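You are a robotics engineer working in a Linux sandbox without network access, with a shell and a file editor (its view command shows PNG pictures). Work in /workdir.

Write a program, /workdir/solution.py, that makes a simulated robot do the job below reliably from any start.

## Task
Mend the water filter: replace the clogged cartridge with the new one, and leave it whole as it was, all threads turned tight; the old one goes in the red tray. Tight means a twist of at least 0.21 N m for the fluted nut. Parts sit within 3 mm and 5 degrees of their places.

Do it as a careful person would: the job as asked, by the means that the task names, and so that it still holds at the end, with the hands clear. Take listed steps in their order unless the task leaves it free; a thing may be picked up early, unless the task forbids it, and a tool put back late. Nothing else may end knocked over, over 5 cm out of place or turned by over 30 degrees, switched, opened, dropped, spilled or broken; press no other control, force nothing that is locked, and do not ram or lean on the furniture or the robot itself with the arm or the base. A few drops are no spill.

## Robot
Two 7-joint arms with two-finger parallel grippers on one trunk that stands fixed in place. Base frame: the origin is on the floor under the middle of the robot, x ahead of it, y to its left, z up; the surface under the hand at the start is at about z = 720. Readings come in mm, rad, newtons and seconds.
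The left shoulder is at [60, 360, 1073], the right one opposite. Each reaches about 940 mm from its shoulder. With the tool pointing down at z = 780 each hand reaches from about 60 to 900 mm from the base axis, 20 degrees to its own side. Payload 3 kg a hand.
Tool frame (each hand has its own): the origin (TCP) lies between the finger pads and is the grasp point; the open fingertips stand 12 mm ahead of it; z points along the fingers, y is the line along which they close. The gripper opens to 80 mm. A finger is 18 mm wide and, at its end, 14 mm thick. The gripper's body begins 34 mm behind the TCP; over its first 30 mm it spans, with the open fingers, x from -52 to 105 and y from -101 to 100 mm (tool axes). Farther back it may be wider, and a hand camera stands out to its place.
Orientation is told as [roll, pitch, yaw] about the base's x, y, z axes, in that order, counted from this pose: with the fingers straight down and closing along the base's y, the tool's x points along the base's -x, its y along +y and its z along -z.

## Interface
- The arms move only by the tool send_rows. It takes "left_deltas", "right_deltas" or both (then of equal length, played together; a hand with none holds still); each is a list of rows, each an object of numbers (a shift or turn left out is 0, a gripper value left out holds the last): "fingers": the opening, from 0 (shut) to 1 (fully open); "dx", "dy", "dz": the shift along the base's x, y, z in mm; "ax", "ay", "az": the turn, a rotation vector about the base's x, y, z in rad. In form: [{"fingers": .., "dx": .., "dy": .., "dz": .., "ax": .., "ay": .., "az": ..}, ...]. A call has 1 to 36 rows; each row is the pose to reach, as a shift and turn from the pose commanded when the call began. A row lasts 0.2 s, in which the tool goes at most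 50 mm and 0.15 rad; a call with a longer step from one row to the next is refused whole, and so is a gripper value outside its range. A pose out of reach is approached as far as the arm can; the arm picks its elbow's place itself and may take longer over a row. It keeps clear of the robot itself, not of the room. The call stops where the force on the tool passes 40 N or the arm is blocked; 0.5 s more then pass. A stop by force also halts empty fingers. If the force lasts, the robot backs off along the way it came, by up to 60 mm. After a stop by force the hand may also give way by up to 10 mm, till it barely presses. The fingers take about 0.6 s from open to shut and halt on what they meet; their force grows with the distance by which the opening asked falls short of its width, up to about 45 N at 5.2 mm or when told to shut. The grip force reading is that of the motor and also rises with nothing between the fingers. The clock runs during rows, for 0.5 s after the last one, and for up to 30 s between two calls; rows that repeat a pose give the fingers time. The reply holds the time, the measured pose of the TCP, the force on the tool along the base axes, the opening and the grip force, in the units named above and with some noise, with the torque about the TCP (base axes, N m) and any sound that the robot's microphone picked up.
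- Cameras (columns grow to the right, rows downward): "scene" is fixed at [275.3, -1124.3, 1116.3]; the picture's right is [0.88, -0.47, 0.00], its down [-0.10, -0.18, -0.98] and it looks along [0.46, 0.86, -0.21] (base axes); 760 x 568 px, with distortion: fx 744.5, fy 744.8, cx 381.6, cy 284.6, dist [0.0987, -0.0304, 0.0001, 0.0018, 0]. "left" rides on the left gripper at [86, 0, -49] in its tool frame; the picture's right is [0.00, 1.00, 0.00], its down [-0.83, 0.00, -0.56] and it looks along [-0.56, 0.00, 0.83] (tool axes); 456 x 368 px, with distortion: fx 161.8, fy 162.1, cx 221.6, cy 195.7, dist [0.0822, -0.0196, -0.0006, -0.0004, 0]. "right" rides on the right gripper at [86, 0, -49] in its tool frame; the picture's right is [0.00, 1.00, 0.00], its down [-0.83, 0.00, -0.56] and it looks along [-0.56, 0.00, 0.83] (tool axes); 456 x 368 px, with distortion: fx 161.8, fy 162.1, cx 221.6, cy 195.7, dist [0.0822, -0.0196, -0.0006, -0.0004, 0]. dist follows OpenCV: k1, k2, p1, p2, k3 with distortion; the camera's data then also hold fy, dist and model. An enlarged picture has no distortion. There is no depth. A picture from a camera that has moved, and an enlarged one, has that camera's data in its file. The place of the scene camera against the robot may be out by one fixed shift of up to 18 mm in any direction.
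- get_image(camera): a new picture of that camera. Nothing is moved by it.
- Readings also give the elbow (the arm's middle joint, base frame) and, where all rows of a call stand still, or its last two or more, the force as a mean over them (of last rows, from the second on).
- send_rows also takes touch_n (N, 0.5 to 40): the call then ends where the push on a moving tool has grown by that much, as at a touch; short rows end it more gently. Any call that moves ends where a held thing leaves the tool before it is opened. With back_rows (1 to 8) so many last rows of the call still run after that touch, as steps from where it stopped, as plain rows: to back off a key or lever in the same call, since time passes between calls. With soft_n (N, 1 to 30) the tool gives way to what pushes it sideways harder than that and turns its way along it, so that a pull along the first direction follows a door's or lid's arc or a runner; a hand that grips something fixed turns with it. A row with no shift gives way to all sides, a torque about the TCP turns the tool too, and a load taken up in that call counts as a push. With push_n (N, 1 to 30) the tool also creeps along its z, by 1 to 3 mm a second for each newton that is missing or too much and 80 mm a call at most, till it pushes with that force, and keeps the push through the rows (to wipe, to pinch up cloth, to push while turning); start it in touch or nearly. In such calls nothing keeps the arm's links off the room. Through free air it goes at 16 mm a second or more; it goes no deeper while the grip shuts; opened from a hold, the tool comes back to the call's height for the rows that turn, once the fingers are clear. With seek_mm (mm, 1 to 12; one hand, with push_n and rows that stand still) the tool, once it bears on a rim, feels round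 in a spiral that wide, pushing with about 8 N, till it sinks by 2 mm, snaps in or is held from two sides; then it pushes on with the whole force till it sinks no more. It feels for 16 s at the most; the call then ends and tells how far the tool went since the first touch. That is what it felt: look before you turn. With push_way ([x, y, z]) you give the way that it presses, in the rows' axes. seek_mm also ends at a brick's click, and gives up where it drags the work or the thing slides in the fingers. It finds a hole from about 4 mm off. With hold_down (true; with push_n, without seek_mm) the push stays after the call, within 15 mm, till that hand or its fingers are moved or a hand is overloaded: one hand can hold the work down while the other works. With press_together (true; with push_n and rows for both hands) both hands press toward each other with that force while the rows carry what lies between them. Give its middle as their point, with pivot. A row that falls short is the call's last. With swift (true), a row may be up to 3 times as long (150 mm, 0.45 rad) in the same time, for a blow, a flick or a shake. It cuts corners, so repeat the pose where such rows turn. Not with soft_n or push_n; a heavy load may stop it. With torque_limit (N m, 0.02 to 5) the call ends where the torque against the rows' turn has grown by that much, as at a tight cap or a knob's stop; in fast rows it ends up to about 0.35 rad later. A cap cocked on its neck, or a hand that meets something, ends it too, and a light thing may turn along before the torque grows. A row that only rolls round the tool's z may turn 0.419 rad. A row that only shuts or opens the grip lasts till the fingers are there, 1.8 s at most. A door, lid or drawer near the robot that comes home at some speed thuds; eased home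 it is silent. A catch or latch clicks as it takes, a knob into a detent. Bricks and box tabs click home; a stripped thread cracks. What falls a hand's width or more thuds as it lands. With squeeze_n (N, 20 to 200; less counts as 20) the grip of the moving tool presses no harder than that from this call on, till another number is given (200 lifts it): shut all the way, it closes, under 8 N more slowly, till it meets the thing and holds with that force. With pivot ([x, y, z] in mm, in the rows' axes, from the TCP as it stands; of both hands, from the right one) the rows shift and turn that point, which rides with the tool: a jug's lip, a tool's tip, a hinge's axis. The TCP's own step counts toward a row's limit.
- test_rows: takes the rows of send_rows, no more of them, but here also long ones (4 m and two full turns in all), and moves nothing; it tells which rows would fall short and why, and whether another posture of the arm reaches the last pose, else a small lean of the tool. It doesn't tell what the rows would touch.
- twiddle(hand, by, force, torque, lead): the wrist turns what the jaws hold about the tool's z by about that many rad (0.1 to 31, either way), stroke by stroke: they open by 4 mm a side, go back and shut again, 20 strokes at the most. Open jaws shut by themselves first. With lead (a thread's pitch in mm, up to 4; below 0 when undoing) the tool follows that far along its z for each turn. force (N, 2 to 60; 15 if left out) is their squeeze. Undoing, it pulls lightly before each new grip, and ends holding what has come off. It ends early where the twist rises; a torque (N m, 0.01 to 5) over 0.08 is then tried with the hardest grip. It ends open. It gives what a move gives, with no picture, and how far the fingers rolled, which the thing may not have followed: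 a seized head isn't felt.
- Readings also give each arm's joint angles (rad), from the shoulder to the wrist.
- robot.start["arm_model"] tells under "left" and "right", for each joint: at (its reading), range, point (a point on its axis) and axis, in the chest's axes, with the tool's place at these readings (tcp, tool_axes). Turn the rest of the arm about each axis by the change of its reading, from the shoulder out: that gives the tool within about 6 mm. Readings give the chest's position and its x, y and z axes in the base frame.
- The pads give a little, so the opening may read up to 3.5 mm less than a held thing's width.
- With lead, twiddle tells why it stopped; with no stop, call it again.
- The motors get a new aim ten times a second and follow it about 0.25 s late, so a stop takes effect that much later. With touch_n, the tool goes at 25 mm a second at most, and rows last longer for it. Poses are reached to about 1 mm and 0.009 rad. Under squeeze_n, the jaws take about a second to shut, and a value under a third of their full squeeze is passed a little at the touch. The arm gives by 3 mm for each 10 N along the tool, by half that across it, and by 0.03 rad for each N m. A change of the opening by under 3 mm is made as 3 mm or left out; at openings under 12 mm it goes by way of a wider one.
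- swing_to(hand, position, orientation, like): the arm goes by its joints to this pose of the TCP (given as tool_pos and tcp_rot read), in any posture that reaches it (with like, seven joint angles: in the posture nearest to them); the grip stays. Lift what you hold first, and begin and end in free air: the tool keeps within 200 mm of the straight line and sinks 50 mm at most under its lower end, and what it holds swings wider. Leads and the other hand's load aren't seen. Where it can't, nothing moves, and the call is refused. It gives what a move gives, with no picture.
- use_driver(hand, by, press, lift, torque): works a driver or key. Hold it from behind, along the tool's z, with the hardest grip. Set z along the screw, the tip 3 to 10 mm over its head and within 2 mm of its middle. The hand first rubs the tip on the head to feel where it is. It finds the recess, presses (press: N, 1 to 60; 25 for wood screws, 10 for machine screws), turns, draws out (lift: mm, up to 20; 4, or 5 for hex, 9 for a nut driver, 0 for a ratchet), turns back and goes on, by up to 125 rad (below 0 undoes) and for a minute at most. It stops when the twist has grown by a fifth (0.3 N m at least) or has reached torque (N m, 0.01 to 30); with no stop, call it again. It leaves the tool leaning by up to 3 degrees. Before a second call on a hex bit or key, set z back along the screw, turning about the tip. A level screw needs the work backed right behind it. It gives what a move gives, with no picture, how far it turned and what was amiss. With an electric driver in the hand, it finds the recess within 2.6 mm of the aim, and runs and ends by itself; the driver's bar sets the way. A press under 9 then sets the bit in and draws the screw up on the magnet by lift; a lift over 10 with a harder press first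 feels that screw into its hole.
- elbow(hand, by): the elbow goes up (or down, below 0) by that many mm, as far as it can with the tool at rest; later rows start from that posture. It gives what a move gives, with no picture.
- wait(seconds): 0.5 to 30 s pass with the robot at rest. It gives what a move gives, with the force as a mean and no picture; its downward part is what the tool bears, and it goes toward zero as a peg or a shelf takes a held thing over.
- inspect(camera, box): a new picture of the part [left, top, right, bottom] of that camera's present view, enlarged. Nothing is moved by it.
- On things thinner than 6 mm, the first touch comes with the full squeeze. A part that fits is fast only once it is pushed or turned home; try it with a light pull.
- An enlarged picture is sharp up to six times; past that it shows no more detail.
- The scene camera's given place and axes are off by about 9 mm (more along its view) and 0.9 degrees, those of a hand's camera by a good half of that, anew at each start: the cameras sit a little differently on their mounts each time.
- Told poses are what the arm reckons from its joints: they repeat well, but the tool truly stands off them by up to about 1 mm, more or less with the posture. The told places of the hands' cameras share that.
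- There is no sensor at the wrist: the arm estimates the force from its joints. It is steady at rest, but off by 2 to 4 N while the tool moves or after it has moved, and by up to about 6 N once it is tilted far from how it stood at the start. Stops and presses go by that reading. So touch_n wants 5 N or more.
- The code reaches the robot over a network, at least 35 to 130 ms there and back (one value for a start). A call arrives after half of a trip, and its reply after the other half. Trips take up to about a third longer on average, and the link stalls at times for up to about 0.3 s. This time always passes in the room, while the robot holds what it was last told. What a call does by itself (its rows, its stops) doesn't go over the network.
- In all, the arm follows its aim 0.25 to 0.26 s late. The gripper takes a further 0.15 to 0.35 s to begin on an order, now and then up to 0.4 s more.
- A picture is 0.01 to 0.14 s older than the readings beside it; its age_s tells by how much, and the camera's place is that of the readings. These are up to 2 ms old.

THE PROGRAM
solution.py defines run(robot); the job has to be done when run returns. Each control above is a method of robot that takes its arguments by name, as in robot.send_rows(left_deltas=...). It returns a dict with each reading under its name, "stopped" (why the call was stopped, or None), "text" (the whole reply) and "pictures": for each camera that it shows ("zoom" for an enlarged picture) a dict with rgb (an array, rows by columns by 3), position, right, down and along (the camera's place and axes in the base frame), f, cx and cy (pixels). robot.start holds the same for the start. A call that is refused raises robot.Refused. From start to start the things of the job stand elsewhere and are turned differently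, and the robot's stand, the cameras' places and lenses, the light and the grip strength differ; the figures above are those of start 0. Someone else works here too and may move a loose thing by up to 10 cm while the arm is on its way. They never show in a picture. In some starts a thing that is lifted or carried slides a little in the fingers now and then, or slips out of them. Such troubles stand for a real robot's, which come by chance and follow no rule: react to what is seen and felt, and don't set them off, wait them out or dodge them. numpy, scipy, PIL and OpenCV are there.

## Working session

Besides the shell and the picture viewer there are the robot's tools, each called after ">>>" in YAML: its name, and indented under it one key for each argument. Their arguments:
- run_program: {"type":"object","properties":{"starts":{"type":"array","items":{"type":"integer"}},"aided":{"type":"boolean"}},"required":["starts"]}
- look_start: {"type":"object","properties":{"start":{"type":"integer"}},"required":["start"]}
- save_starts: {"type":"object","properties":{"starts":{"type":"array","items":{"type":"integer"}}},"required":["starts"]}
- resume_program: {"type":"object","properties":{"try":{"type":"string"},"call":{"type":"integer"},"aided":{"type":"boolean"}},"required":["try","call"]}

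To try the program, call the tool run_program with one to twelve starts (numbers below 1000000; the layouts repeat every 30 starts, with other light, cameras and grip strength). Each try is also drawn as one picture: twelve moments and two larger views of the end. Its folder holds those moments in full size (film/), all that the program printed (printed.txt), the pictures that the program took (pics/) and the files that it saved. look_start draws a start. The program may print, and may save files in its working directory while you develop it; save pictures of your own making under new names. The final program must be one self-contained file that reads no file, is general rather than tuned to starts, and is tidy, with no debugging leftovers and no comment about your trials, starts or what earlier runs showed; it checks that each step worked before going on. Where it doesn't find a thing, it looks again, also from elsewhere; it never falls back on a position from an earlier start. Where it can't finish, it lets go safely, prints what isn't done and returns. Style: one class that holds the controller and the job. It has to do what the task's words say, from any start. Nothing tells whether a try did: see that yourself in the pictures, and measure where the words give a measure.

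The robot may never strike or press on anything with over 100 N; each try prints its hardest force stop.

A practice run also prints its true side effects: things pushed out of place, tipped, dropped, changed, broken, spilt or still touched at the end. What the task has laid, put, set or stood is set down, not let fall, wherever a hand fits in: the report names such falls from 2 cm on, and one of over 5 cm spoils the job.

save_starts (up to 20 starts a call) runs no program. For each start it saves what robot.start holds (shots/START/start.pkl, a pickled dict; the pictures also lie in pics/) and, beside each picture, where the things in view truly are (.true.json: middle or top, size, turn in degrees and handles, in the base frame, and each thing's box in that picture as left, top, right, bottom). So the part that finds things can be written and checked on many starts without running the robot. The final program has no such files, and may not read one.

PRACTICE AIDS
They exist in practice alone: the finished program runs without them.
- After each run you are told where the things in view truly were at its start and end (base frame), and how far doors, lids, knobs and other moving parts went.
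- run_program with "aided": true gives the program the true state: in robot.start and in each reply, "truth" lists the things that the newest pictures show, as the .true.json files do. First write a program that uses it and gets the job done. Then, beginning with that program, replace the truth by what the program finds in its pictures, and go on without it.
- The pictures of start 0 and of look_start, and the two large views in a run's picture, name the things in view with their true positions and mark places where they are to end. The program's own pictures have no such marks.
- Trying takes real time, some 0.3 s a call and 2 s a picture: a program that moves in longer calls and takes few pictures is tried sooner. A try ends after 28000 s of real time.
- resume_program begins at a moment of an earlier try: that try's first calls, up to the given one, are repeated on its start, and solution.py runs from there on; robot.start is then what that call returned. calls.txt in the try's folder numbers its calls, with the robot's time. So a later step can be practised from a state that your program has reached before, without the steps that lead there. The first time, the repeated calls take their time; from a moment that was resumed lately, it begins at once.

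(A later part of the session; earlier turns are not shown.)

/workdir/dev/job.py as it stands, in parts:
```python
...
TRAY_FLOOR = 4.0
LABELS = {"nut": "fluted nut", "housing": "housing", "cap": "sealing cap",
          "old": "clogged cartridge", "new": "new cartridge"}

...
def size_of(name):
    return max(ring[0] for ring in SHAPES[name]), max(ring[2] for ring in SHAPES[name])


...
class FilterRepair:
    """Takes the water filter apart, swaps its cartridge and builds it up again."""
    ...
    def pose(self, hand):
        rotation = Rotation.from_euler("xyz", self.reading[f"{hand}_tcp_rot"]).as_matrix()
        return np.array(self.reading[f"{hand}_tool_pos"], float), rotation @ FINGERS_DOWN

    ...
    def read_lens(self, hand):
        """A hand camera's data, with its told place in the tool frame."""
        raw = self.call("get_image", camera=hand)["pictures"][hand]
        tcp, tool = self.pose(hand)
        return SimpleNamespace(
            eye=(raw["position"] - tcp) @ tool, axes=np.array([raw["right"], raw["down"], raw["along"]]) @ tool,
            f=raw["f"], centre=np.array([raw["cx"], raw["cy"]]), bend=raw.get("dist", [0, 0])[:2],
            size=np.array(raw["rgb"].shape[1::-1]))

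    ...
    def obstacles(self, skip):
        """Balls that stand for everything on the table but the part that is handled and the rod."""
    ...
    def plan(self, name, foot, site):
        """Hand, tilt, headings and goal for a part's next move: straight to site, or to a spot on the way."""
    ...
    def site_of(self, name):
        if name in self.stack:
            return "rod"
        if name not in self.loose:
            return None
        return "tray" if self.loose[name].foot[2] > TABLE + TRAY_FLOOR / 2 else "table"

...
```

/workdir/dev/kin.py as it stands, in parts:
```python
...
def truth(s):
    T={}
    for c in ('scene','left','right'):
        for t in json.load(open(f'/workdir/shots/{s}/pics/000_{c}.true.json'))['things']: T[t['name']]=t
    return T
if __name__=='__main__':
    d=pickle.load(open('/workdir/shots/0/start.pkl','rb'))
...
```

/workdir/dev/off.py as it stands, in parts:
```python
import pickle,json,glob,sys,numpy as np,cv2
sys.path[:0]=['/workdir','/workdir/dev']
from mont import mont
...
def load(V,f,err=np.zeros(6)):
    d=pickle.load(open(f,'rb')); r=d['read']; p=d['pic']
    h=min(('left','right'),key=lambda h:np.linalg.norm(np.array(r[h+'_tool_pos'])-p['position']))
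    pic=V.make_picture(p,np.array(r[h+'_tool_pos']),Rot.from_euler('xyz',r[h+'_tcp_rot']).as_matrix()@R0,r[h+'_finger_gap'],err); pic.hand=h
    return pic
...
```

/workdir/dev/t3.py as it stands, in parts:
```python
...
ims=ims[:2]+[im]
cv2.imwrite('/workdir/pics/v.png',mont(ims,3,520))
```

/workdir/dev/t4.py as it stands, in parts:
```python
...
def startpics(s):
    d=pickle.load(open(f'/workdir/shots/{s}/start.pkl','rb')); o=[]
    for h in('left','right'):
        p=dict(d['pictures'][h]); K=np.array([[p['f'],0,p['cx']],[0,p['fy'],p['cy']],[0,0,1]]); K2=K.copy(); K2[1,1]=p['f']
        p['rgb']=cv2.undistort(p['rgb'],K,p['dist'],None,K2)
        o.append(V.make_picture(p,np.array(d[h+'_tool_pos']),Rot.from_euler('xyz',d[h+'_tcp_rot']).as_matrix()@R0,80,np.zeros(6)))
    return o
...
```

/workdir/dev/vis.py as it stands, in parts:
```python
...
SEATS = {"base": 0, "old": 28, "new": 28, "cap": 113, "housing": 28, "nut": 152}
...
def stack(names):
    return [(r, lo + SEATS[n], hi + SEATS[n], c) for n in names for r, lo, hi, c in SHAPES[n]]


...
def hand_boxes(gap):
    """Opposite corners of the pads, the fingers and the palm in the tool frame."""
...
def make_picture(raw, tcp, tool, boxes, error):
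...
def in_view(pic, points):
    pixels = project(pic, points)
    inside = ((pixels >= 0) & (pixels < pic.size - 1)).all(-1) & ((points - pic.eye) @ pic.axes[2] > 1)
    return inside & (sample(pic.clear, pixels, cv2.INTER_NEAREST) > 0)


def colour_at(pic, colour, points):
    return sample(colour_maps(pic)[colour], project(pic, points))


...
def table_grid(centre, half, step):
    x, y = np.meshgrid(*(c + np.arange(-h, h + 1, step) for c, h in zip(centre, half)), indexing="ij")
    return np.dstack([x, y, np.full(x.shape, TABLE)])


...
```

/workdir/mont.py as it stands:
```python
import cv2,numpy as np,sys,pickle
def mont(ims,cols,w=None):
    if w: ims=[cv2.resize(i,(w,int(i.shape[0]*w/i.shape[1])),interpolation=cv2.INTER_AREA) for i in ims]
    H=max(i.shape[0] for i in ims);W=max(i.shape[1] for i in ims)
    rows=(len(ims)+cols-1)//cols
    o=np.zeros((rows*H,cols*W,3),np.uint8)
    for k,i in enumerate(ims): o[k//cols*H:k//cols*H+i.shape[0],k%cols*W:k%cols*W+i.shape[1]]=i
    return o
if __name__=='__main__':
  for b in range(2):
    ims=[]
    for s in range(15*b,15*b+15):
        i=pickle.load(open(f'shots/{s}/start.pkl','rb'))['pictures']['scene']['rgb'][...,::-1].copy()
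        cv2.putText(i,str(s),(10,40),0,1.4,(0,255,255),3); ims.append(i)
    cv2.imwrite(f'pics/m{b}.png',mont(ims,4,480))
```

```bash
cd /workdir/dev && wc -l vis.py job.py debug.py && cat > plan_test.py <<'E'
import sys,pickle,time,numpy as np,cv2
sys.path[:0]=['/workdir','/workdir/dev']
from types import SimpleNamespace as NS
from kin import truth
from mont import mont
G={}; exec(open('vis.py').read()+open('job.py').read(),G); V=NS(**G)
from scipy.spatial.transform import Rotation as Rot
np.set_printoptions(precision=0,suppress=True,linewidth=200)
def startpics(s):
    d=pickle.load(open(f'/workdir/shots/{s}/start.pkl','rb')); o=[]
    for h in('left','right'):
        p=dict(d['pictures'][h]); K=np.array([[p['f'],0,p['cx']],[0,p['fy'],p['cy']],[0,0,1]]); K2=K.copy(); K2[1,1]=p['f']
        p['rgb']=cv2.undistort(p['rgb'],K,p['dist'],None,K2)
        o.append(V.make_picture(p,np.array(d[h+'_tool_pos']),Rot.from_euler('xyz',d[h+'_tcp_rot']).as_matrix()@V.FINGERS_DOWN,V.hand_boxes(80),np.zeros(6)))
    return o
def world(s):
    T=truth(s); j=V.FilterRepair.__new__(V.FilterRepair)
    j.grid=V.table_grid(V.WORK_CENTRE,V.WORK_HALF,5)
    j.bare=np.any([(V.colour_at(p,'table',j.grid)>.5)&V.in_view(p,j.grid) for p in startpics(s)],axis=0)
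    f=lambda n,k='centre':np.r_[T[n][k][:2],720.]
    j.base=f('fluted nut'); j.spout=np.radians(T['fluted nut']['yaw']+40); j.tray=(f('scrap','top'),np.radians(T['scrap']['yaw']))
    j.stack=['base','old','cap','housing','nut']; j.loose={'new':NS(foot=f('new cartridge'),axis=V.UP)}; j.held=None
    return j
if __name__=='__main__':
  ims=[]
  for s in range(30):
    j=world(s); out=[]; t=time.time()
    im=cv2.resize(np.dstack([j.bare*140]*3).astype(np.uint8),None,fx=2,fy=2,interpolation=cv2.INTER_NEAREST)
    px=lambda p:(int((p[1]+700)/2.5),int((p[0]-420)/2.5))
    for b in j.obstacles(None): cv2.circle(im,px(b),int(b[3]/2.5),(255,255,255),1)
    try:
      for name,site in [("nut","table"),("housing","table"),("cap","table"),("old","tray"),("new","rod"),("cap","rod"),("housing","rod"),("nut","rod")]:
        for _ in range(4):
            if j.site_of(name)==site: break
            foot=j.base+V.SEATS[name]*V.UP if name in j.stack else j.loose[name].foot
            w=j.plan(name,foot,site)
            if name in j.stack: j.stack.pop()
            else: j.loose.pop(name)
            if w.site=='rod': j.stack.append(name)
            else:
                j.loose[name]=NS(foot=w.goal,axis=V.UP); cv2.circle(im,px(w.goal),int(V.size_of(name)[0]/2.5),{'nut':(0,255,0),'cap':(0,255,255),'housing':(255,128,0),'old':(0,0,255),'new':(255,0,255)}[name],-1)
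            out.append(f"{name[:3]}>{w.site[:3]}:{w.hand[0].upper()}{np.degrees(w.tilt):.0f}"+(f"m{w.margin[0]:.0f}" if hasattr(w,'margin') else ''))
    except RuntimeError as e: out.append('FAIL '+str(e))
    print(s,' '.join(out),round(time.time()-t,1))
    im=im[::-1,::-1].copy(); cv2.putText(im,str(s),(5,25),0,.8,(0,255,255),2); ims.append(im)
  cv2.imwrite('/workdir/pics/v.png',mont(ims,4,400))
E
python plan_test.py
```

```text
  339 vis.py
  598 job.py
  125 debug.py
 1062 total
0 nut>tab:L0 hou>tab:R10 cap>tab:L0 old>tra:R45m24 new>rod:L45m29 cap>rod:L0m30 hou>rod:L0m30 nut>rod:L0m30 1.9
1 nut>tab:R0 hou>tab:R0 cap>tab:L0 old>tra:R40m30 new>rod:L45m30 cap>rod:L0m30 hou>rod:R0m30 nut>rod:R0m30 3.2
2 nut>tab:L0 hou>tab:L0 cap>tab:L0 old>tra:R40m4 new>tab:L20 new>rod:L45m17 cap>rod:L0m30 hou>rod:L0m30 nut>rod:L0m30 1.7
3 nut>tab:R0 hou>tab:R0 cap>tab:R0 old>tra:L45m29 new>rod:L45m30 cap>rod:R0m30 hou>rod:R0m30 nut>rod:R0m30 2.5
4 nut>tab:L0 hou>tab:L0 cap>tab:L0 old>tra:L45m28 new>rod:L45m28 cap>rod:L0m30 hou>rod:L0m30 nut>rod:L0m30 1.7
5 nut>tab:L0 hou>tab:L0 cap>tab:L0 old>tra:L45m30 new>rod:L45m12 cap>rod:L0m30 hou>rod:L0m30 nut>rod:L0m30 1.4
6 nut>tab:L0 hou>tab:L0 cap>tab:L0 old>tra:L45m30 new>rod:L45m4 cap>rod:L0m30 hou>rod:L0m30 nut>rod:L0m30 1.8
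7 nut>tab:L0 hou>tab:L10 cap>tab:L0 old>tra:R40m29 new>rod:L45m14 cap>rod:L0m30 hou>rod:R0m30 nut>rod:L0m30 2.6
8 nut>tab:R0 hou>tab:R10 cap>tab:R0 old>tra:R45m30 new>rod:L45m30 cap>rod:R0m30 hou>rod:R10m30 nut>rod:R0m30 2.0
9 nut>tab:L0 hou>tab:L10 cap>tab:L0 old>tra:L40m27 new>rod:R45m20 cap>rod:L0m30 hou>rod:L10m30 nut>rod:L0m30 1.4
10 nut>tab:L0 hou>tab:L10 cap>tab:L0 old>tra:R45m22 new>rod:L40m30 cap>rod:L0m30 hou>rod:L10m30 nut>rod:L0m30 1.4
11 nut>tab:R0 hou>tab:R10 cap>tab:R0 old>tra:R40m29 new>rod:L40m30 cap>rod:R0m30 hou>rod:L10m30 nut>rod:R0m30 2.7
12 nut>tab:R0 hou>tab:R0 cap>tab:R0 old>tra:R45m7 new>rod:L45m29 cap>rod:R0m30 hou>rod:R0m30 nut>rod:R0m30 1.4
13 nut>tab:R0 hou>tab:R10 cap>tab:R0 old>tra:R40m30 new>rod:L40m30 cap>rod:R0m8 hou>rod:R10m30 nut>rod:R0m9 1.6
14 nut>tab:L0 hou>tab:L0 cap>tab:L0 old>tra:R45m20 new>rod:L40m29 cap>rod:L0m30 hou>rod:L0m30 nut>rod:L0m30 1.7
15 nut>tab:R0 hou>tab:R0 cap>tab:L0 old>tra:R45m28 new>rod:L45m30 cap>rod:L0m30 hou>rod:R0m30 nut>rod:R0m30 3.1
16 nut>tab:L0 hou>tab:L0 cap>tab:L0 old>tra:L45m29 new>rod:L45m12 cap>rod:L0m30 hou>rod:L0m30 nut>rod:L0m30 1.8
17 nut>tab:R0 hou>tab:R0 cap>tab:L0 old>tra:L45m28 new>rod:L45m30 cap>rod:L0m30 hou>rod:R0m30 nut>rod:R0m30 2.8
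18 nut>tab:R0 hou>tab:R0 cap>tab:L0 old>tra:R40m30 new>rod:L40m30 cap>rod:L0m30 hou>rod:L0m30 nut>rod:R0m30 3.0
19 nut>tab:L0 hou>tab:L0 cap>tab:L0 old>tra:L45m30 new>rod:L45m30 cap>rod:L0m30 hou>rod:L0m30 nut>rod:L0m30 1.7
20 nut>tab:L0 hou>tab:L10 cap>tab:L0 old>tra:R45m30 new>rod:R45m30 cap>rod:L0m30 hou>rod:L10m30 nut>rod:L0m30 1.8
21 nut>tab:R0 hou>tab:R0 cap>tab:L0 old>tra:R45m26 new>rod:R45m30 cap>rod:L0m30 hou>rod:R0m30 nut>rod:R0m30 3.2
22 nut>tab:L0 hou>tab:L0 cap>tab:L0 old>tab:L40 old>tra:R45m30 new>rod:L45m29 cap>rod:L0m30 hou>rod:L0m30 nut>rod:L0m30 1.7
23 nut>tab:L0 hou>tab:R10 cap>tab:R0 old>tra:R45m17 new>rod:L45m29 cap>rod:R0m30 hou>rod:L0m29 nut>rod:L0m30 3.0
24 nut>tab:R0 hou>tab:R10 cap>tab:L0 old>tra:R40m30 new>rod:L45m30 cap>rod:L0m30 hou>rod:L0m30 nut>rod:R0m30 3.2
25 nut>tab:R0 hou>tab:L10 cap>tab:L0 old>tra:L40m29 new>rod:L40m29 cap>rod:L0m30 hou>rod:L10m30 nut>rod:R0m30 2.6
26 nut>tab:L0 hou>tab:R0 cap>tab:L0 old>tra:R45m22 new>rod:L45m30 cap>rod:L0m30 hou>rod:R0m30 nut>rod:L0m30 2.9
27 nut>tab:L0 hou>tab:L0 cap>tab:L0 old>tra:L45m30 new>rod:L45m29 cap>rod:L0m30 hou>rod:L0m30 nut>rod:L0m30 1.2
28 nut>tab:L0 hou>tab:L0 cap>tab:L0 old>tra:L40m30 new>tab:L0 new>rod:L40m29 cap>rod:L0m30 hou>rod:L0m30 nut>rod:L0m30 2.0
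29 nut>tab:L0 hou>tab:L0 cap>tab:L0 old>tra:R45m13 new>rod:L40m14 cap>rod:L0m30 hou>rod:L0m30 nut>rod:L0m30 2.4
```

View /workdir/pics/v.png

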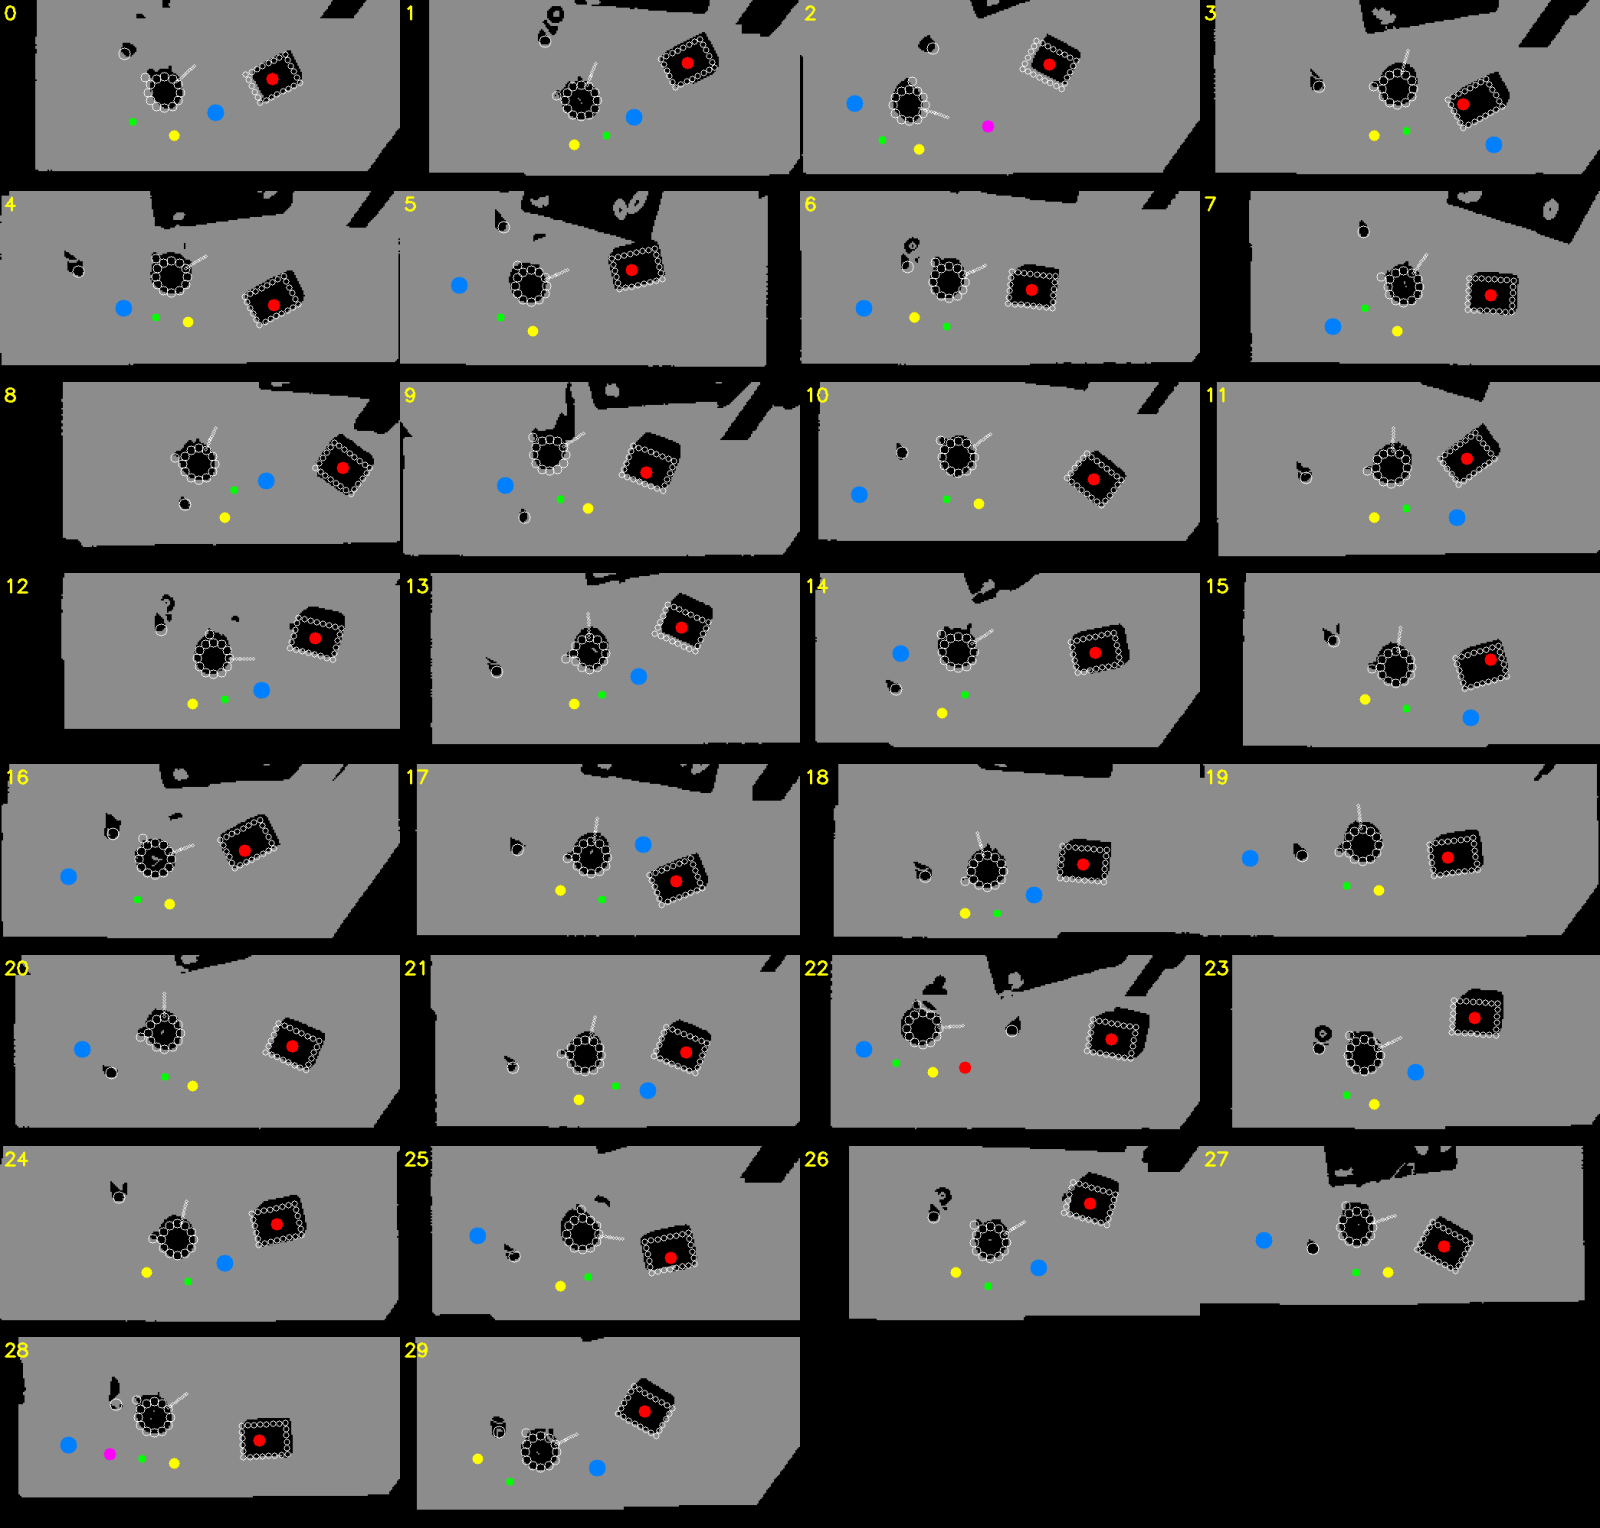

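>>> run_program:
  starts: [0,2,5,7,13,17,22,9]
  aided: true

```text
start 0: the program ran to its end; ended at 316 s after 77 calls; force stops 0; side effects: none; picture: runs/011_start0/film.png
truly, at the start (base frame, mm): water filter base middle [756.0, 48.0, 802.0], turned -88.0 degrees; new cartridge middle [869.0, 198.0, 762.0], turned 126.0 degrees; sealing cap middle [742.0, 68.0, 840.0], turned -88.0 degrees; clear filter housing middle [742.0, 68.0, 810.0], turned -88.0 degrees; fluted nut middle [742.0, 68.0, 880.0], turned -88.0 degrees; clogged cartridge middle [742.0, 68.0, 790.0], turned -88.0 degrees; scrap top [787.0, -285.0, 724.0], turned -63.0 degrees; red tray middle [787.0, -285.0, 735.0], turned -63.0 degrees
truly, at the end (base frame, mm): water filter base middle [756.0, 48.0, 802.0], turned -88.0 degrees; new cartridge middle [869.0, 198.0, 762.0], turned 126.0 degrees; sealing cap middle [742.0, 68.0, 840.0], turned -88.0 degrees; clear filter housing middle [743.0, 68.0, 810.0], turned -85.0 degrees; fluted nut middle [646.0, 170.0, 728.0], turned -85.0 degrees; clogged cartridge middle [742.0, 68.0, 790.0], turned -88.0 degrees; scrap top [787.0, -285.0, 724.0], turned -63.0 degrees; red tray middle [787.0, -285.0, 735.0], turned -63.0 degrees
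316s #77 take: the right hand was stopped: stopped in row 5 (right hand): the held thing left the tool; the commanded pose is now the measured one
^^^^^^^^^^^^^^^^^^^^^^^^^^^^^^^^^^^^^^^^^^^^^^^
  File "solution.py", line 497, in move
    raise RuntimeError(f"the {hand} hand was stopped: {stopped}")
RuntimeError: the right hand was stopped: stopped in row 5 (right hand): the held thing left the tool; the commanded pose is now the measured one

start 2: the program ran to its end; ended at 770 s after 243 calls; force stops 0; side effects: none; picture: runs/011_start2/film.png
truly, at the start (base frame, mm): water filter base middle [690.0, 226.0, 802.0], turned -147.0 degrees; new cartridge middle [885.0, 171.0, 762.0], turned -115.0 degrees; sealing cap middle [700.0, 248.0, 840.0], turned -147.0 degrees; clear filter housing middle [700.0, 248.0, 810.0], turned -147.0 degrees; fluted nut middle [700.0, 248.0, 880.0], turned -147.0 degrees; clogged cartridge middle [700.0, 248.0, 790.0], turned -147.0 degrees; scrap top [833.0, -208.0, 724.0], turned -117.0 degrees
truly, at the end (base frame, mm): water filter base middle [690.0, 226.0, 802.0], turned -147.0 degrees; new cartridge middle [700.0, 248.0, 790.0], turned -151.0 degrees; sealing cap middle [699.0, 247.0, 840.0], turned -152.0 degrees; clear filter housing middle [699.0, 247.0, 810.0], turned -147.0 degrees; fluted nut middle [700.0, 248.0, 880.0], turned -168.0 degrees; clogged cartridge middle [834.0, -207.0, 766.0], turned 176.0 degrees; scrap top [833.0, -208.0, 724.0], turned -117.0 degrees

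start 5: the program ran to its end; ended at 408 s after 134 calls; force stops 0; side effects: wf base is still touched; picture: runs/011_start5/film.png
truly, at the start (base frame, mm): water filter base middle [741.0, 154.0, 802.0], turned -106.0 degrees; new cartridge middle [927.0, 265.0, 762.0], turned 29.0 degrees; sealing cap middle [734.0, 177.0, 840.0], turned -106.0 degrees; clear filter housing middle [734.0, 177.0, 810.0], turned -106.0 degrees; fluted nut middle [734.0, 177.0, 880.0], turned -106.0 degrees; clogged cartridge middle [734.0, 177.0, 790.0], turned -106.0 degrees; scrap top [790.0, -169.0, 724.0], turned -77.0 degrees
truly, at the end (base frame, mm): water filter base middle [741.0, 154.0, 802.0], turned -106.0 degrees; new cartridge middle [927.0, 265.0, 762.0], turned 29.0 degrees; sealing cap middle [586.0, 170.0, 727.0], turned -111.0 degrees; clear filter housing middle [735.0, 409.0, 782.0], turned -86.0 degrees; fluted nut middle [631.0, 275.0, 728.0], turned -103.0 degrees; clogged cartridge middle [785.0, -152.0, 766.0], turned -126.0 degrees; scrap top [790.0, -169.0, 724.0], turned -77.0 degrees; leaflet middle [1023.0, -29.0, 853.0], turned -105.0 degrees
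408s #134 take: the left hand fell short of its goal
ning=GRIPS[name].opening, within=0.4)
    ~~~~~~~~~^^^^^^^^^^^^^^^^^^^^^^^^^^^^^^^^^^^^^^^^^^^^^^^^^^^^^^^^^^^^^^^^^^^^^^^^^^^^^^^^^^^^^^^^^^^
  File "solution.py", line 502, in move
    raise RuntimeError(f"the {hand} hand fell short of its goal")
RuntimeError: the left hand fell short of its goal

start 7: the program ran to its end; ended at 767 s after 239 calls; force stops 0; side effects: none; picture: runs/011_start7/film.png
truly, at the start (base frame, mm): water filter base middle [749.0, -76.0, 802.0], turned -75.0 degrees; new cartridge middle [911.0, 72.0, 762.0], turned 148.0 degrees; sealing cap middle [731.0, -60.0, 840.0], turned -75.0 degrees; clear filter housing middle [731.0, -60.0, 810.0], turned -75.0 degrees; fluted nut middle [731.0, -60.0, 880.0], turned -75.0 degrees; clogged cartridge middle [731.0, -60.0, 790.0], turned -75.0 degrees; scrap top [704.0, -343.0, 724.0], turned -93.0 degrees; red tray middle [704.0, -343.0, 735.0], turned -93.0 degrees
truly, at the end (base frame, mm): water filter base middle [749.0, -76.0, 802.0], turned -75.0 degrees; new cartridge middle [731.0, -60.0, 790.0], turned 134.0 degrees; sealing cap middle [732.0, -60.0, 840.0], turned -75.0 degrees; clear filter housing middle [732.0, -60.0, 810.0], turned -84.0 degrees; fluted nut middle [731.0, -60.0, 880.0], turned -92.0 degrees; clogged cartridge middle [704.0, -345.0, 766.0], turned -78.0 degrees; scrap top [704.0, -343.0, 724.0], turned -93.0 degrees; red tray middle [704.0, -343.0, 735.0], turned -93.0 degrees

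start 13: the program ran to its end; ended at 344 s after 104 calls; force stops 0; side effects: none; picture: runs/011_start13/film.png
truly, at the start (base frame, mm): water filter base middle [805.0, -16.0, 802.0], turned -38.0 degrees; new cartridge middle [721.0, 289.0, 762.0], turned -176.0 degrees; sealing cap middle [781.0, -14.0, 840.0], turned -38.0 degrees; clear filter housing middle [781.0, -14.0, 810.0], turned -38.0 degrees; fluted nut middle [781.0, -14.0, 880.0], turned -38.0 degrees; clogged cartridge middle [781.0, -14.0, 790.0], turned -38.0 degrees; scrap top [865.0, -314.0, 724.0], turned -114.0 degrees
truly, at the end (base frame, mm): water filter base middle [805.0, -16.0, 802.0], turned -38.0 degrees; new cartridge middle [721.0, 289.0, 762.0], turned -176.0 degrees; sealing cap middle [614.0, 34.0, 727.0], turned -34.0 degrees; clear filter housing middle [705.0, -175.0, 782.0], turned -48.0 degrees; fluted nut middle [645.0, -55.0, 728.0], turned 140.0 degrees; clogged cartridge middle [781.0, -14.0, 790.0], turned -38.0 degrees; scrap top [865.0, -314.0, 724.0], turned -114.0 degrees
344s #104 set_down: the right hand was stopped: stopped in row 3 (right hand): the held thing left the tool; the commanded pose is now the measured one
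^^^^^^^^^^^^^^^^^^^^^^^^^^^^^^^^^^^^^^^^^^^^^^^
  File "solution.py", line 497, in move
    raise RuntimeError(f"the {hand} hand was stopped: {stopped}")
RuntimeError: the right hand was stopped: stopped in row 3 (right hand): the held thing left the tool; the commanded pose is now the measured one

start 17: the program ran to its end; ended at 408 s after 135 calls; force stops 0; side effects: none; picture: runs/011_start17/film.png
truly, at the start (base frame, mm): water filter base middle [761.0, -26.0, 802.0], turned -48.0 degrees; new cartridge middle [764.0, 221.0, 762.0], turned -36.0 degrees; sealing cap middle [738.0, -20.0, 840.0], turned -48.0 degrees; clear filter housing middle [738.0, -20.0, 810.0], turned -48.0 degrees; fluted nut middle [738.0, -20.0, 880.0], turned -48.0 degrees; clogged cartridge middle [738.0, -20.0, 790.0], turned -48.0 degrees; scrap top [660.0, -296.0, 724.0], turned -68.0 degrees; red tray middle [660.0, -296.0, 735.0], turned -68.0 degrees
truly, at the end (base frame, mm): water filter base middle [761.0, -26.0, 802.0], turned -48.0 degrees; new cartridge middle [819.0, 249.0, 762.0], turned -36.0 degrees; sealing cap middle [630.0, 79.0, 727.0], turned -49.0 degrees; clear filter housing middle [778.0, -190.0, 782.0], turned -60.0 degrees; fluted nut middle [599.0, -55.0, 728.0], turned 142.0 degrees; clogged cartridge middle [662.0, -298.0, 766.0], turned -47.0 degrees; scrap top [660.0, -296.0, 724.0], turned -68.0 degrees; red tray middle [660.0, -296.0, 735.0], turned -68.0 degrees
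408s #135 take: the new cartridge is not where it was
ution.py", line 923, in bring
    self.take(name, way)
    ~~~~~~~~~^^^^^^^^^^^
  File "solution.py", line 975, in g
    r = f(self, *a, **k)
  File "solution.py", line 818, in take
    raise RuntimeError(f"the {LABELS[name]} is not where it was")
RuntimeError: the new cartridge is not where it was

start 22: the program ran to its end; ended at 471 s after 164 calls; force stops 0; side effects: none; picture: runs/011_start22/film.png
truly, at the start (base frame, mm): water filter base middle [803.0, 180.0, 802.0], turned -126.0 degrees; new cartridge middle [795.0, -86.0, 762.0], turned 79.0 degrees; sealing cap middle [804.0, 204.0, 840.0], turned -126.0 degrees; clear filter housing middle [804.0, 204.0, 810.0], turned -126.0 degrees; fluted nut middle [804.0, 204.0, 880.0], turned -126.0 degrees; clogged cartridge middle [804.0, 204.0, 790.0], turned -126.0 degrees; scrap top [769.0, -412.0, 724.0], turned -100.0 degrees
truly, at the end (base frame, mm): water filter base middle [803.0, 180.0, 802.0], turned -126.0 degrees; new cartridge middle [709.0, -110.0, 740.0], turned 102.0 degrees; sealing cap middle [660.0, 170.0, 727.0], turned -131.0 degrees; clear filter housing middle [734.0, 396.0, 782.0], turned -110.0 degrees; fluted nut middle [691.0, 290.0, 728.0], turned -119.0 degrees; clogged cartridge middle [768.0, -413.0, 766.0], turned -159.0 degrees; scrap top [769.0, -412.0, 724.0], turned -100.0 degrees; leaflet middle [1052.0, -214.0, 853.0], turned -74.0 degrees; red tray middle [769.0, -412.0, 735.0], turned -100.0 degrees
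471s #164 take: the left hand was stopped: stopped in row 7 (left hand): the held thing left the tool; the commanded pose is now the measured one
^^^^^^^^^^^^^^^^^^^^^^^^^^^^^^^^^^^^^^^^^^^^^^^^^
  File "solution.py", line 497, in move
    raise RuntimeError(f"the {hand} hand was stopped: {stopped}")
RuntimeError: the left hand was stopped: stopped in row 7 (left hand): the held thing left the tool; the commanded pose is now the measured one

start 9: the program ran to its end; ended at 764 s after 253 calls; force stops 0; side effects: none; picture: runs/011_start9/film.png
truly, at the start (base frame, mm): water filter base middle [816.0, 94.0, 802.0], turned -97.0 degrees; new cartridge middle [600.0, 198.0, 762.0], turned -101.0 degrees; sealing cap middle [805.0, 116.0, 840.0], turned -97.0 degrees; clear filter housing middle [805.0, 116.0, 810.0], turned -97.0 degrees; fluted nut middle [805.0, 116.0, 880.0], turned -97.0 degrees; clogged cartridge middle [805.0, 116.0, 790.0], turned -97.0 degrees; scrap top [763.0, -204.0, 724.0], turned -111.0 degrees; red tray middle [763.0, -204.0, 735.0], turned -111.0 degrees
truly, at the end (base frame, mm): water filter base middle [816.0, 94.0, 802.0], turned -97.0 degrees; new cartridge middle [806.0, 116.0, 790.0], turned -137.0 degrees; sealing cap middle [806.0, 116.0, 840.0], turned -95.0 degrees; clear filter housing middle [806.0, 117.0, 810.0], turned -96.0 degrees; fluted nut middle [806.0, 116.0, 880.0], turned -102.0 degrees; clogged cartridge middle [748.0, -200.0, 766.0], turned -117.0 degrees; scrap top [763.0, -204.0, 724.0], turned -111.0 degrees
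```

```bash
cd /workdir && cat runs/011_start2/log.txt | cut -c1-230 | grep -v "truth" | head -150
```

```text
[0s #2] survey ()
[10s #8] candidates (filter,2) -> ([705.0 240.0 720.0]) 
[10s #8] calibrate (left,[705.0 240.0 720.0])
[30s #21]    mount [4.9 -3.53 12.4] [-0.20 0.67 -0.10] foot [699.2 246.9 719.5] (0.75,0.77,0.73,0.70,0.77,0.82)
[34s #23] calibrate (right,[699.2 246.9 719.5])
[60s #37]    mount [1.16 -0.75 9.6] [0.11 -0.22 -0.18] foot [700.4 248.4 720.0] (0.77,0.77,0.73,0.74,0.79,0.80)
[60s #37] search (new)
[77s #44] candidates (new) -> ([890.0 175.0 720.0],[690.0 285.0 720.0],[915.0 215.0 720.0],[990.0 10.0 720.0]) 
[83s #47]    fit p047 new foot [883.9 170.8 720.6] d [-6.1 -4.2 0.63] lean 0.0 score 0.94
[83s #47] bring (nut,table)
[83s #47] plan (nut,[700.4 248.4 872.0],table) -> {hand=left tilt=0.00 start=-0.17 end=-0.05 goal=[585.0 335.0 720.0] site=table merit=111.62} 
[83s #47] take (nut,{hand=left tilt=0.00 start=-0.17 end=-0.05 goal=[585.0 335.0 720.0] site=table merit=111.62})
[87s #50]    fit p050 stack foot [699.3 246.6 719.7] d [-1.12 -1.74 -0.31] lean 0.0 score 0.75
[92s #54] feel_down (left,[699.3 246.6 886.7],0) -> 0.04 
[160s #55]    twiddle {'hand': 'left', 'by': -31, 'force': 25, 'torque': 1.0, 'lead': -1.25} STOP None pos [699.3, 247.0, 888.8] F [1.5, 0.9, 2.1] T [-0.16, 0.24, 0.01] gap 45.4 ['fingers rolled: -14.835', 'strokes: 6']
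[224s #56]    twiddle {'hand': 'left', 'by': -31, 'force': 25, 'torque': 1.0, 'lead': -1.25} STOP None pos [699.5, 247.1, 890.9] F [1.4, 0.3, 0.7] T [-0.12, 0.13, 0.01] gap 45.3 ['fingers rolled: -12.566', 'strokes: 5']
[286s #57]    twiddle {'hand': 'left', 'by': -31, 'force': 25, 'torque': 1.0, 'lead': -1.25} STOP it has come off its thread and is still held pos [698.9, 248.2, 898.9] F [-0.8, 0.3, 1.9] T [-0.04, -0.08, 0.0] gap 29.3 ['fingers r
[288s #59] set_down (nut,{hand=left tilt=0.00 start=-0.17 end=-0.05 goal=[585.0 335.0 720.0] site=table merit=111.62})
[295s #62]    fit p062 nut foot [582.8 334.7 766.7] d [-2.42 -0.98 2.47] lean 1.6 score 0.91
[295s #62] gauge_load () -> -0.02 {name=nut hand=left foot=[1.49 -0.63 12.6] axis=[0.02 0.00 -1.00]}
[298s #64]    send_rows {'touch_n': 6} STOP stopped in row 7 (left hand): the force on the tool changed by as much as was asked; the commanded pose now lies on the row's line, as far along as the tool got pos [587.6, 335.8, 733.7]
[298s #64] feel_down (left,[586.8 335.5 732.5],6) -> 1.17 
[303s #68]    fit p068 nut foot [586.4 335.6 720.4] d [1.42 0.63 0.36] lean 0.0 score 0.82
[303s #68] bring (housing,table)
[303s #68] plan (housing,[699.3 246.6 747.7],table) -> {hand=left tilt=0.00 start=-0.18 end=0.10 goal=[705.0 425.0 720.0] site=table merit=112.78} 
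[303s #68] take (housing,{hand=left tilt=0.00 start=-0.18 end=0.10 goal=[705.0 425.0 720.0] site=table merit=112.78})
[308s #71]    fit p071 stack foot [699.3 246.9 719.6] d [0.03 0.25 -0.08] lean 0.0 score 0.76
[312s #73] feel_down (left,[699.3 246.9 869.1],0) -> 0.32 
[320s #76] set_down (housing,{hand=left tilt=0.00 start=-0.18 end=0.10 goal=[705.0 425.0 720.0] site=table merit=112.78})
[325s #79]    fit p079 housing foot [704.8 426.2 765.2] d [0.31 1.10 0.34] lean 0.6 score 0.79
[325s #79] gauge_load () -> -0.00 {name=housing hand=left foot=[-0.30 1.13 121.5] axis=[0.00 -0.01 -1.00]}
[329s #81]    send_rows {'touch_n': 6} STOP stopped in row 7 (left hand): the force on the tool changed by as much as was asked; the commanded pose now lies on the row's line, as far along as the tool got pos [705.2, 423.7, 841.2]
[329s #81] feel_down (left,[704.9 423.9 841.5],6) -> -0.28 
[333s #85]    fit p085 housing foot [705.0 424.3 719.8] d [-0.02 -0.65 -0.19] lean 0.0 score 0.75
[333s #85] bring (cap,table)
[333s #85] plan (cap,[699.3 246.9 832.6],table) -> {hand=left tilt=0.00 start=-0.18 end=-0.01 goal=[570.0 170.0 720.0] site=table merit=111.44} 
[333s #85] take (cap,{hand=left tilt=0.00 start=-0.18 end=-0.01 goal=[570.0 170.0 720.0] site=table merit=111.44})
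[336s #88]    fit p088 stack foot [699.5 247.2 719.5] d [0.24 0.36 -0.11] lean 0.0 score 0.74
[346s #92]    send_rows {'touch_n': 6} STOP stopped in row 26 (left hand): the force on the tool changed by as much as was asked; the commanded pose now lies on the row's line, as far along as the tool got pos [700.4, 247.5, 854.0
[346s #92] feel_down (left,[699.5 247.2 854.5],4) -> -0.47 
[353s #96] set_down (cap,{hand=left tilt=0.00 start=-0.18 end=-0.01 goal=[570.0 170.0 720.0] site=table merit=111.44})
[357s #99]    fit p099 cap foot [570.5 170.2 764.3] d [-0.09 -0.70 0.47] lean 0.4 score 0.96
[357s #99] gauge_load () -> -0.00 {name=cap hand=left foot=[-0.16 -0.04 22.2] axis=[0.00 -0.00 -1.00]}
[361s #101]    send_rows {'touch_n': 6} STOP stopped in row 6 (left hand): the force on the tool changed by as much as was asked; the commanded pose now lies on the row's line, as far along as the tool got pos [570.9, 170.1, 741.8
[361s #101] feel_down (left,[569.9 170.0 742.2],6) -> -0.36 
[365s #105]    fit p105 cap foot [570.1 169.6 720.0] d [0.10 -0.43 -0.01] lean 0.0 score 0.92
[365s #105] bring (old,tray)
[365s #105] plan (old,[699.5 247.2 747.5],tray) -> {hand=right tilt=0.70 start=0.76 end=0.20 goal=[833.7 -205.6 724.0] site=tray margin=[1.66]} 
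[365s #105] take (old,{hand=right tilt=0.70 start=0.76 end=0.20 goal=[833.7 -205.6 724.0] site=tray margin=[1.66]})
[376s #109]    fit p109 stack foot [700.5 248.0 720.1] d [0.95 0.81 0.61] lean 0.0 score 0.71
[382s #111]    send_rows {'touch_n': 6} STOP stopped in row 19 (right hand): the force on the tool changed by as much as was asked; the commanded pose now lies on the row's line, as far along as the tool got pos [697.5, 245.5, 825
[382s #111] feel_down (right,[697.5 245.2 825.1],0) -> 0.15 
[391s #114] set_down (old,{hand=right tilt=0.70 start=0.76 end=0.20 goal=[833.7 -205.6 724.0] site=tray margin=[1.66]})
[397s #117]    fit p117 new foot [832.5 -204.9 768.5] d [-1.28 0.51 -0.14] lean 0.9 score 0.94
[397s #117] gauge_load () -> 0.72 {name=old hand=right foot=[47.4 0.68 61.1] axis=[-0.66 -0.00 -0.75]}
[401s #119]    send_rows {'touch_n': 6} STOP stopped in row 7 (right hand): the force on the tool changed by as much as was asked; the commanded pose now lies on the row's line, as far along as the tool got pos [830.0, -207.7, 801
[401s #119] feel_down (right,[829.4 -207.1 801.2],6) -> 0.12 
[409s #125]    fit p125 new foot [833.6 -206.3 724.3] d [-0.14 -0.71 0.27] lean 0.0 score 0.94
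[409s #125] bring (new,rod)
[409s #125] plan (new,[883.9 170.8 720.6],rod) -> {hand=left tilt=0.35 start=0.12 end=-0.16 goal=[615.0 50.0 720.0] site=table merit=70.40} 
[409s #125] take (new,{hand=left tilt=0.35 start=0.12 end=-0.16 goal=[615.0 50.0 720.0] site=table merit=70.40})
[420s #130]    fit p130 new foot [883.8 170.8 720.3] d [-0.06 -0.04 -0.37] lean 0.0 score 0.95
[424s #132] feel_down (left,[881.6 170.5 796.6],0) -> -0.21 
[433s #135] set_down (new,{hand=left tilt=0.35 start=0.12 end=-0.16 goal=[615.0 50.0 720.0] site=table merit=70.40})
[438s #138]    fit p138 new foot [615.3 49.7 765.1] d [-0.33 0.01 -0.40] lean 0.4 score 0.98
[438s #138] gauge_load () -> 0.36 {name=new hand=left foot=[24.5 0.01 72.5] axis=[-0.35 -0.00 -0.94]}
[442s #140]    send_rows {'touch_n': 6} STOP stopped in row 7 (left hand): the force on the tool changed by as much as was asked; the commanded pose now lies on the row's line, as far along as the tool got pos [612.4, 50.2, 796.6]
[442s #140] feel_down (left,[612.4 50.4 796.5],6) -> 0.08 
[450s #146]    fit p146 new foot [614.8 49.8 720.5] d [-0.23 -0.22 0.55] lean 0.0 score 0.96
[450s #146] plan (new,[614.8 49.8 720.5],rod) -> {hand=left tilt=0.70 start=-0.16 end=-0.52 goal=[700.5 248.0 748.1] site=rod margin=[18.2]} 
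[450s #146] take (new,{hand=left tilt=0.70 start=-0.16 end=-0.52 goal=[700.5 248.0 748.1] site=rod margin=[18.2]})
[455s #150]    fit p150 new foot [614.6 49.8 720.0] d [-0.20 -0.01 -0.54] lean 0.0 score 0.96
[461s #154] feel_down (left,[610.4 50.4 797.0],0) -> 0.02 
[469s #157] thread_on (new,{hand=left tilt=0.70 start=-0.16 end=-0.52 goal=[700.5 248.0 748.1] site=rod margin=[18.2]})
[472s #159]    fit p159 stack foot [699.1 246.7 719.4] d [-1.36 -1.31 -0.71] lean 0.0 score 0.67
[472s #160]    fit p160 new foot [638.9 208.8 898.1] d [0.19 -0.38 -0.16] lean 0.5 score 0.98
[472s #160] gauge_load () -> 0.70 {name=new hand=left foot=[46.0 -0.23 62.2] axis=[-0.64 -0.00 -0.76]}
[489s #166]    send_rows {'touch_n': 6} STOP stopped in row 26 (left hand): the force on the tool changed by as much as was asked; the commanded pose now lies on the row's line, as far along as the tool got pos [695.4, 249.9, 824.
[489s #166] feel_down (left,[695.0 249.4 824.5],4) -> 0.39 
[495s #171]    fit p171 stack foot [699.4 246.6 719.6] d [0.26 -0.17 0.28] lean 0.0 score 0.60
[495s #171] bring (cap,rod)
[495s #171] plan (cap,[570.1 169.6 720.0],rod) -> {hand=left tilt=0.00 start=-0.01 end=-0.18 goal=[699.4 246.6 832.6] site=rod margin=[29.0]} 
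[495s #171] take (cap,{hand=left tilt=0.00 start=-0.01 end=-0.18 goal=[699.4 246.6 832.6] site=rod margin=[29.0]})
[500s #174]    fit p174 cap foot [570.1 169.6 720.2] d [0.03 -0.01 0.16] lean 0.0 score 0.90
[506s #178]    send_rows {'touch_n': 6} STOP stopped in row 9 (left hand): the force on the tool changed by as much as was asked; the commanded pose now lies on the row's line, as far along as the tool got pos [570.5, 169.5, 741.3
[506s #178] feel_down (left,[570.1 169.6 742.2],4) -> -0.85 
[515s #182] thread_on (cap,{hand=left tilt=0.00 start=-0.01 end=-0.18 goal=[699.4 246.6 832.6] site=rod margin=[29.0]})
[517s #184]    fit p184 stack foot [699.2 247.0 720.0] d [-0.22 0.41 0.40] lean 0.0 score 0.67
[517s #185]    fit p185 cap foot [688.7 182.4 897.7] d [1.46 -0.83 0.39] lean 0.4 score 0.97
[517s #185] gauge_load () -> -0.01 {name=cap hand=left foot=[-1.38 -0.50 21.7] axis=[0.01 -0.00 -1.00]}
[527s #190]    send_rows {'touch_n': 6} STOP stopped in row 22 (left hand): the force on the tool changed by as much as was asked; the commanded pose now lies on the row's line, as far along as the tool got pos [698.6, 247.3, 855.
[527s #190] feel_down (left,[698.0 247.7 854.8],4) -> 0.20 
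[532s #194]    fit p194 stack foot [699.5 246.9 719.4] d [0.34 -0.04 -0.67] lean 0.0 score 0.72
[532s #194] bring (housing,rod)
[532s #194] plan (housing,[705.0 424.3 719.8],rod) -> {hand=left tilt=0.00 start=0.10 end=-0.18 goal=[699.5 246.9 747.4] site=rod margin=[30.0]} 
[532s #194] take (housing,{hand=left tilt=0.00 start=0.10 end=-0.18 goal=[699.5 246.9 747.4] site=rod margin=[30.0]})
[536s #197]    fit p197 housing foot [705.5 423.9 720.0] d [0.57 -0.45 0.24] lean 0.0 score 0.71
[541s #201] feel_down (left,[705.5 423.9 841.5],0) -> -0.35 
[550s #204] thread_on (housing,{hand=left tilt=0.00 start=0.10 end=-0.18 goal=[699.5 246.9 747.4] site=rod margin=[30.0]})
[552s #206]    fit p206 stack foot [699.5 247.5 719.1] d [0.01 0.61 -0.26] lean 0.0 score 0.72
[552s #207]    fit p207 housing foot [688.1 183.5 897.8] d [0.56 0.69 0.26] lean 0.3 score 0.72
[552s #207] gauge_load () -> -0.00 {name=housing hand=left foot=[0.14 0.90 120.9] axis=[0.00 -0.01 -1.00]}
[569s #213]    send_rows {'touch_n': 6} STOP stopped in row 26 (left hand): the force on the tool changed by as much as was asked; the commanded pose now lies on the row's line, as far along as the tool got pos [699.3, 246.6, 869.
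[569s #213] feel_down (left,[699.5 246.6 868.0],4) -> 1.60 
[573s #217]    fit p217 stack foot [699.5 247.0 718.6] d [-0.03 -0.55 -0.55] lean 0.0 score 0.52
[573s #217] bring (nut,rod)
[573s #217] plan (nut,[586.4 335.6 720.4],rod) -> {hand=left tilt=0.00 start=-0.05 end=-0.17 goal=[699.5 247.0 870.6] site=rod margin=[30.0]} 
[573s #217] take (nut,{hand=left tilt=0.00 start=-0.05 end=-0.17 goal=[699.5 247.0 870.6] site=rod margin=[30.0]})
[578s #220]    fit p220 nut foot [586.0 335.7 720.6] d [-0.47 0.03 0.22] lean 0.0 score 0.84
[583s #224] feel_down (left,[586.0 335.7 735.6],0) -> 0.22 
[591s #227] thread_on (nut,{hand=left tilt=0.00 start=-0.05 end=-0.17 goal=[699.5 247.0 870.6] site=rod margin=[30.0]})
[594s #229]    fit p229 stack foot [698.9 247.1 719.6] d [-0.63 0.06 1.04] lean 0.0 score 0.64
[594s #230]    fit p230 nut foot [688.7 183.0 897.8] d [0.00 0.16 0.54] lean 1.6 score 0.89
[594s #230] gauge_load () -> -0.03 {name=nut hand=left foot=[-0.20 0.13 14.7] axis=[0.03 -0.00 -1.00]}
[601s #235]    send_rows {'touch_n': 6} STOP stopped in row 6 (left hand): the force on the tool changed by as much as was asked; the commanded pose now lies on the row's line, as far along as the tool got pos [698.5, 247.3, 895.2
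[601s #235] feel_down (left,[699.1 246.9 893.8],4) -> 1.43 
[669s #236]    twiddle {'hand': 'left', 'by': 31, 'force': 20, 'torque': 0.32, 'lead': 1.25} STOP None pos [699.4, 247.0, 893.1] F [0.8, 0.7, 2.6] T [-0.08, 0.14, 0.08] gap 45.0 ['fingers rolled: 19.548', 'strokes: 7']
[733s #237]    twiddle {'hand': 'left', 'by': 31, 'force': 20, 'torque': 0.32, 'lead': 1.25} STOP None pos [699.4, 247.0, 889.9] F [-0.5, 0.2, 1.7] T [-0.11, 0.0, -0.02] gap 43.5 ['fingers rolled: 15.708', 'strokes: 6']
[759s #238]    twiddle {'hand': 'left', 'by': 31, 'force': 20, 'torque': 0.32, 'lead': 1.25} STOP the twist at the wrist rose to the torque asked for pos [698.6, 246.2, 889.0] F [0.2, -1.3, 1.7] T [0.16, 0.1, -0.07] gap 42.4 ['fin
[766s #242]    fit p242 stack foot [699.6 247.0 719.1] d [0.74 -0.03 -0.47] lean 0.0 score 0.53
[770s #243] END
```

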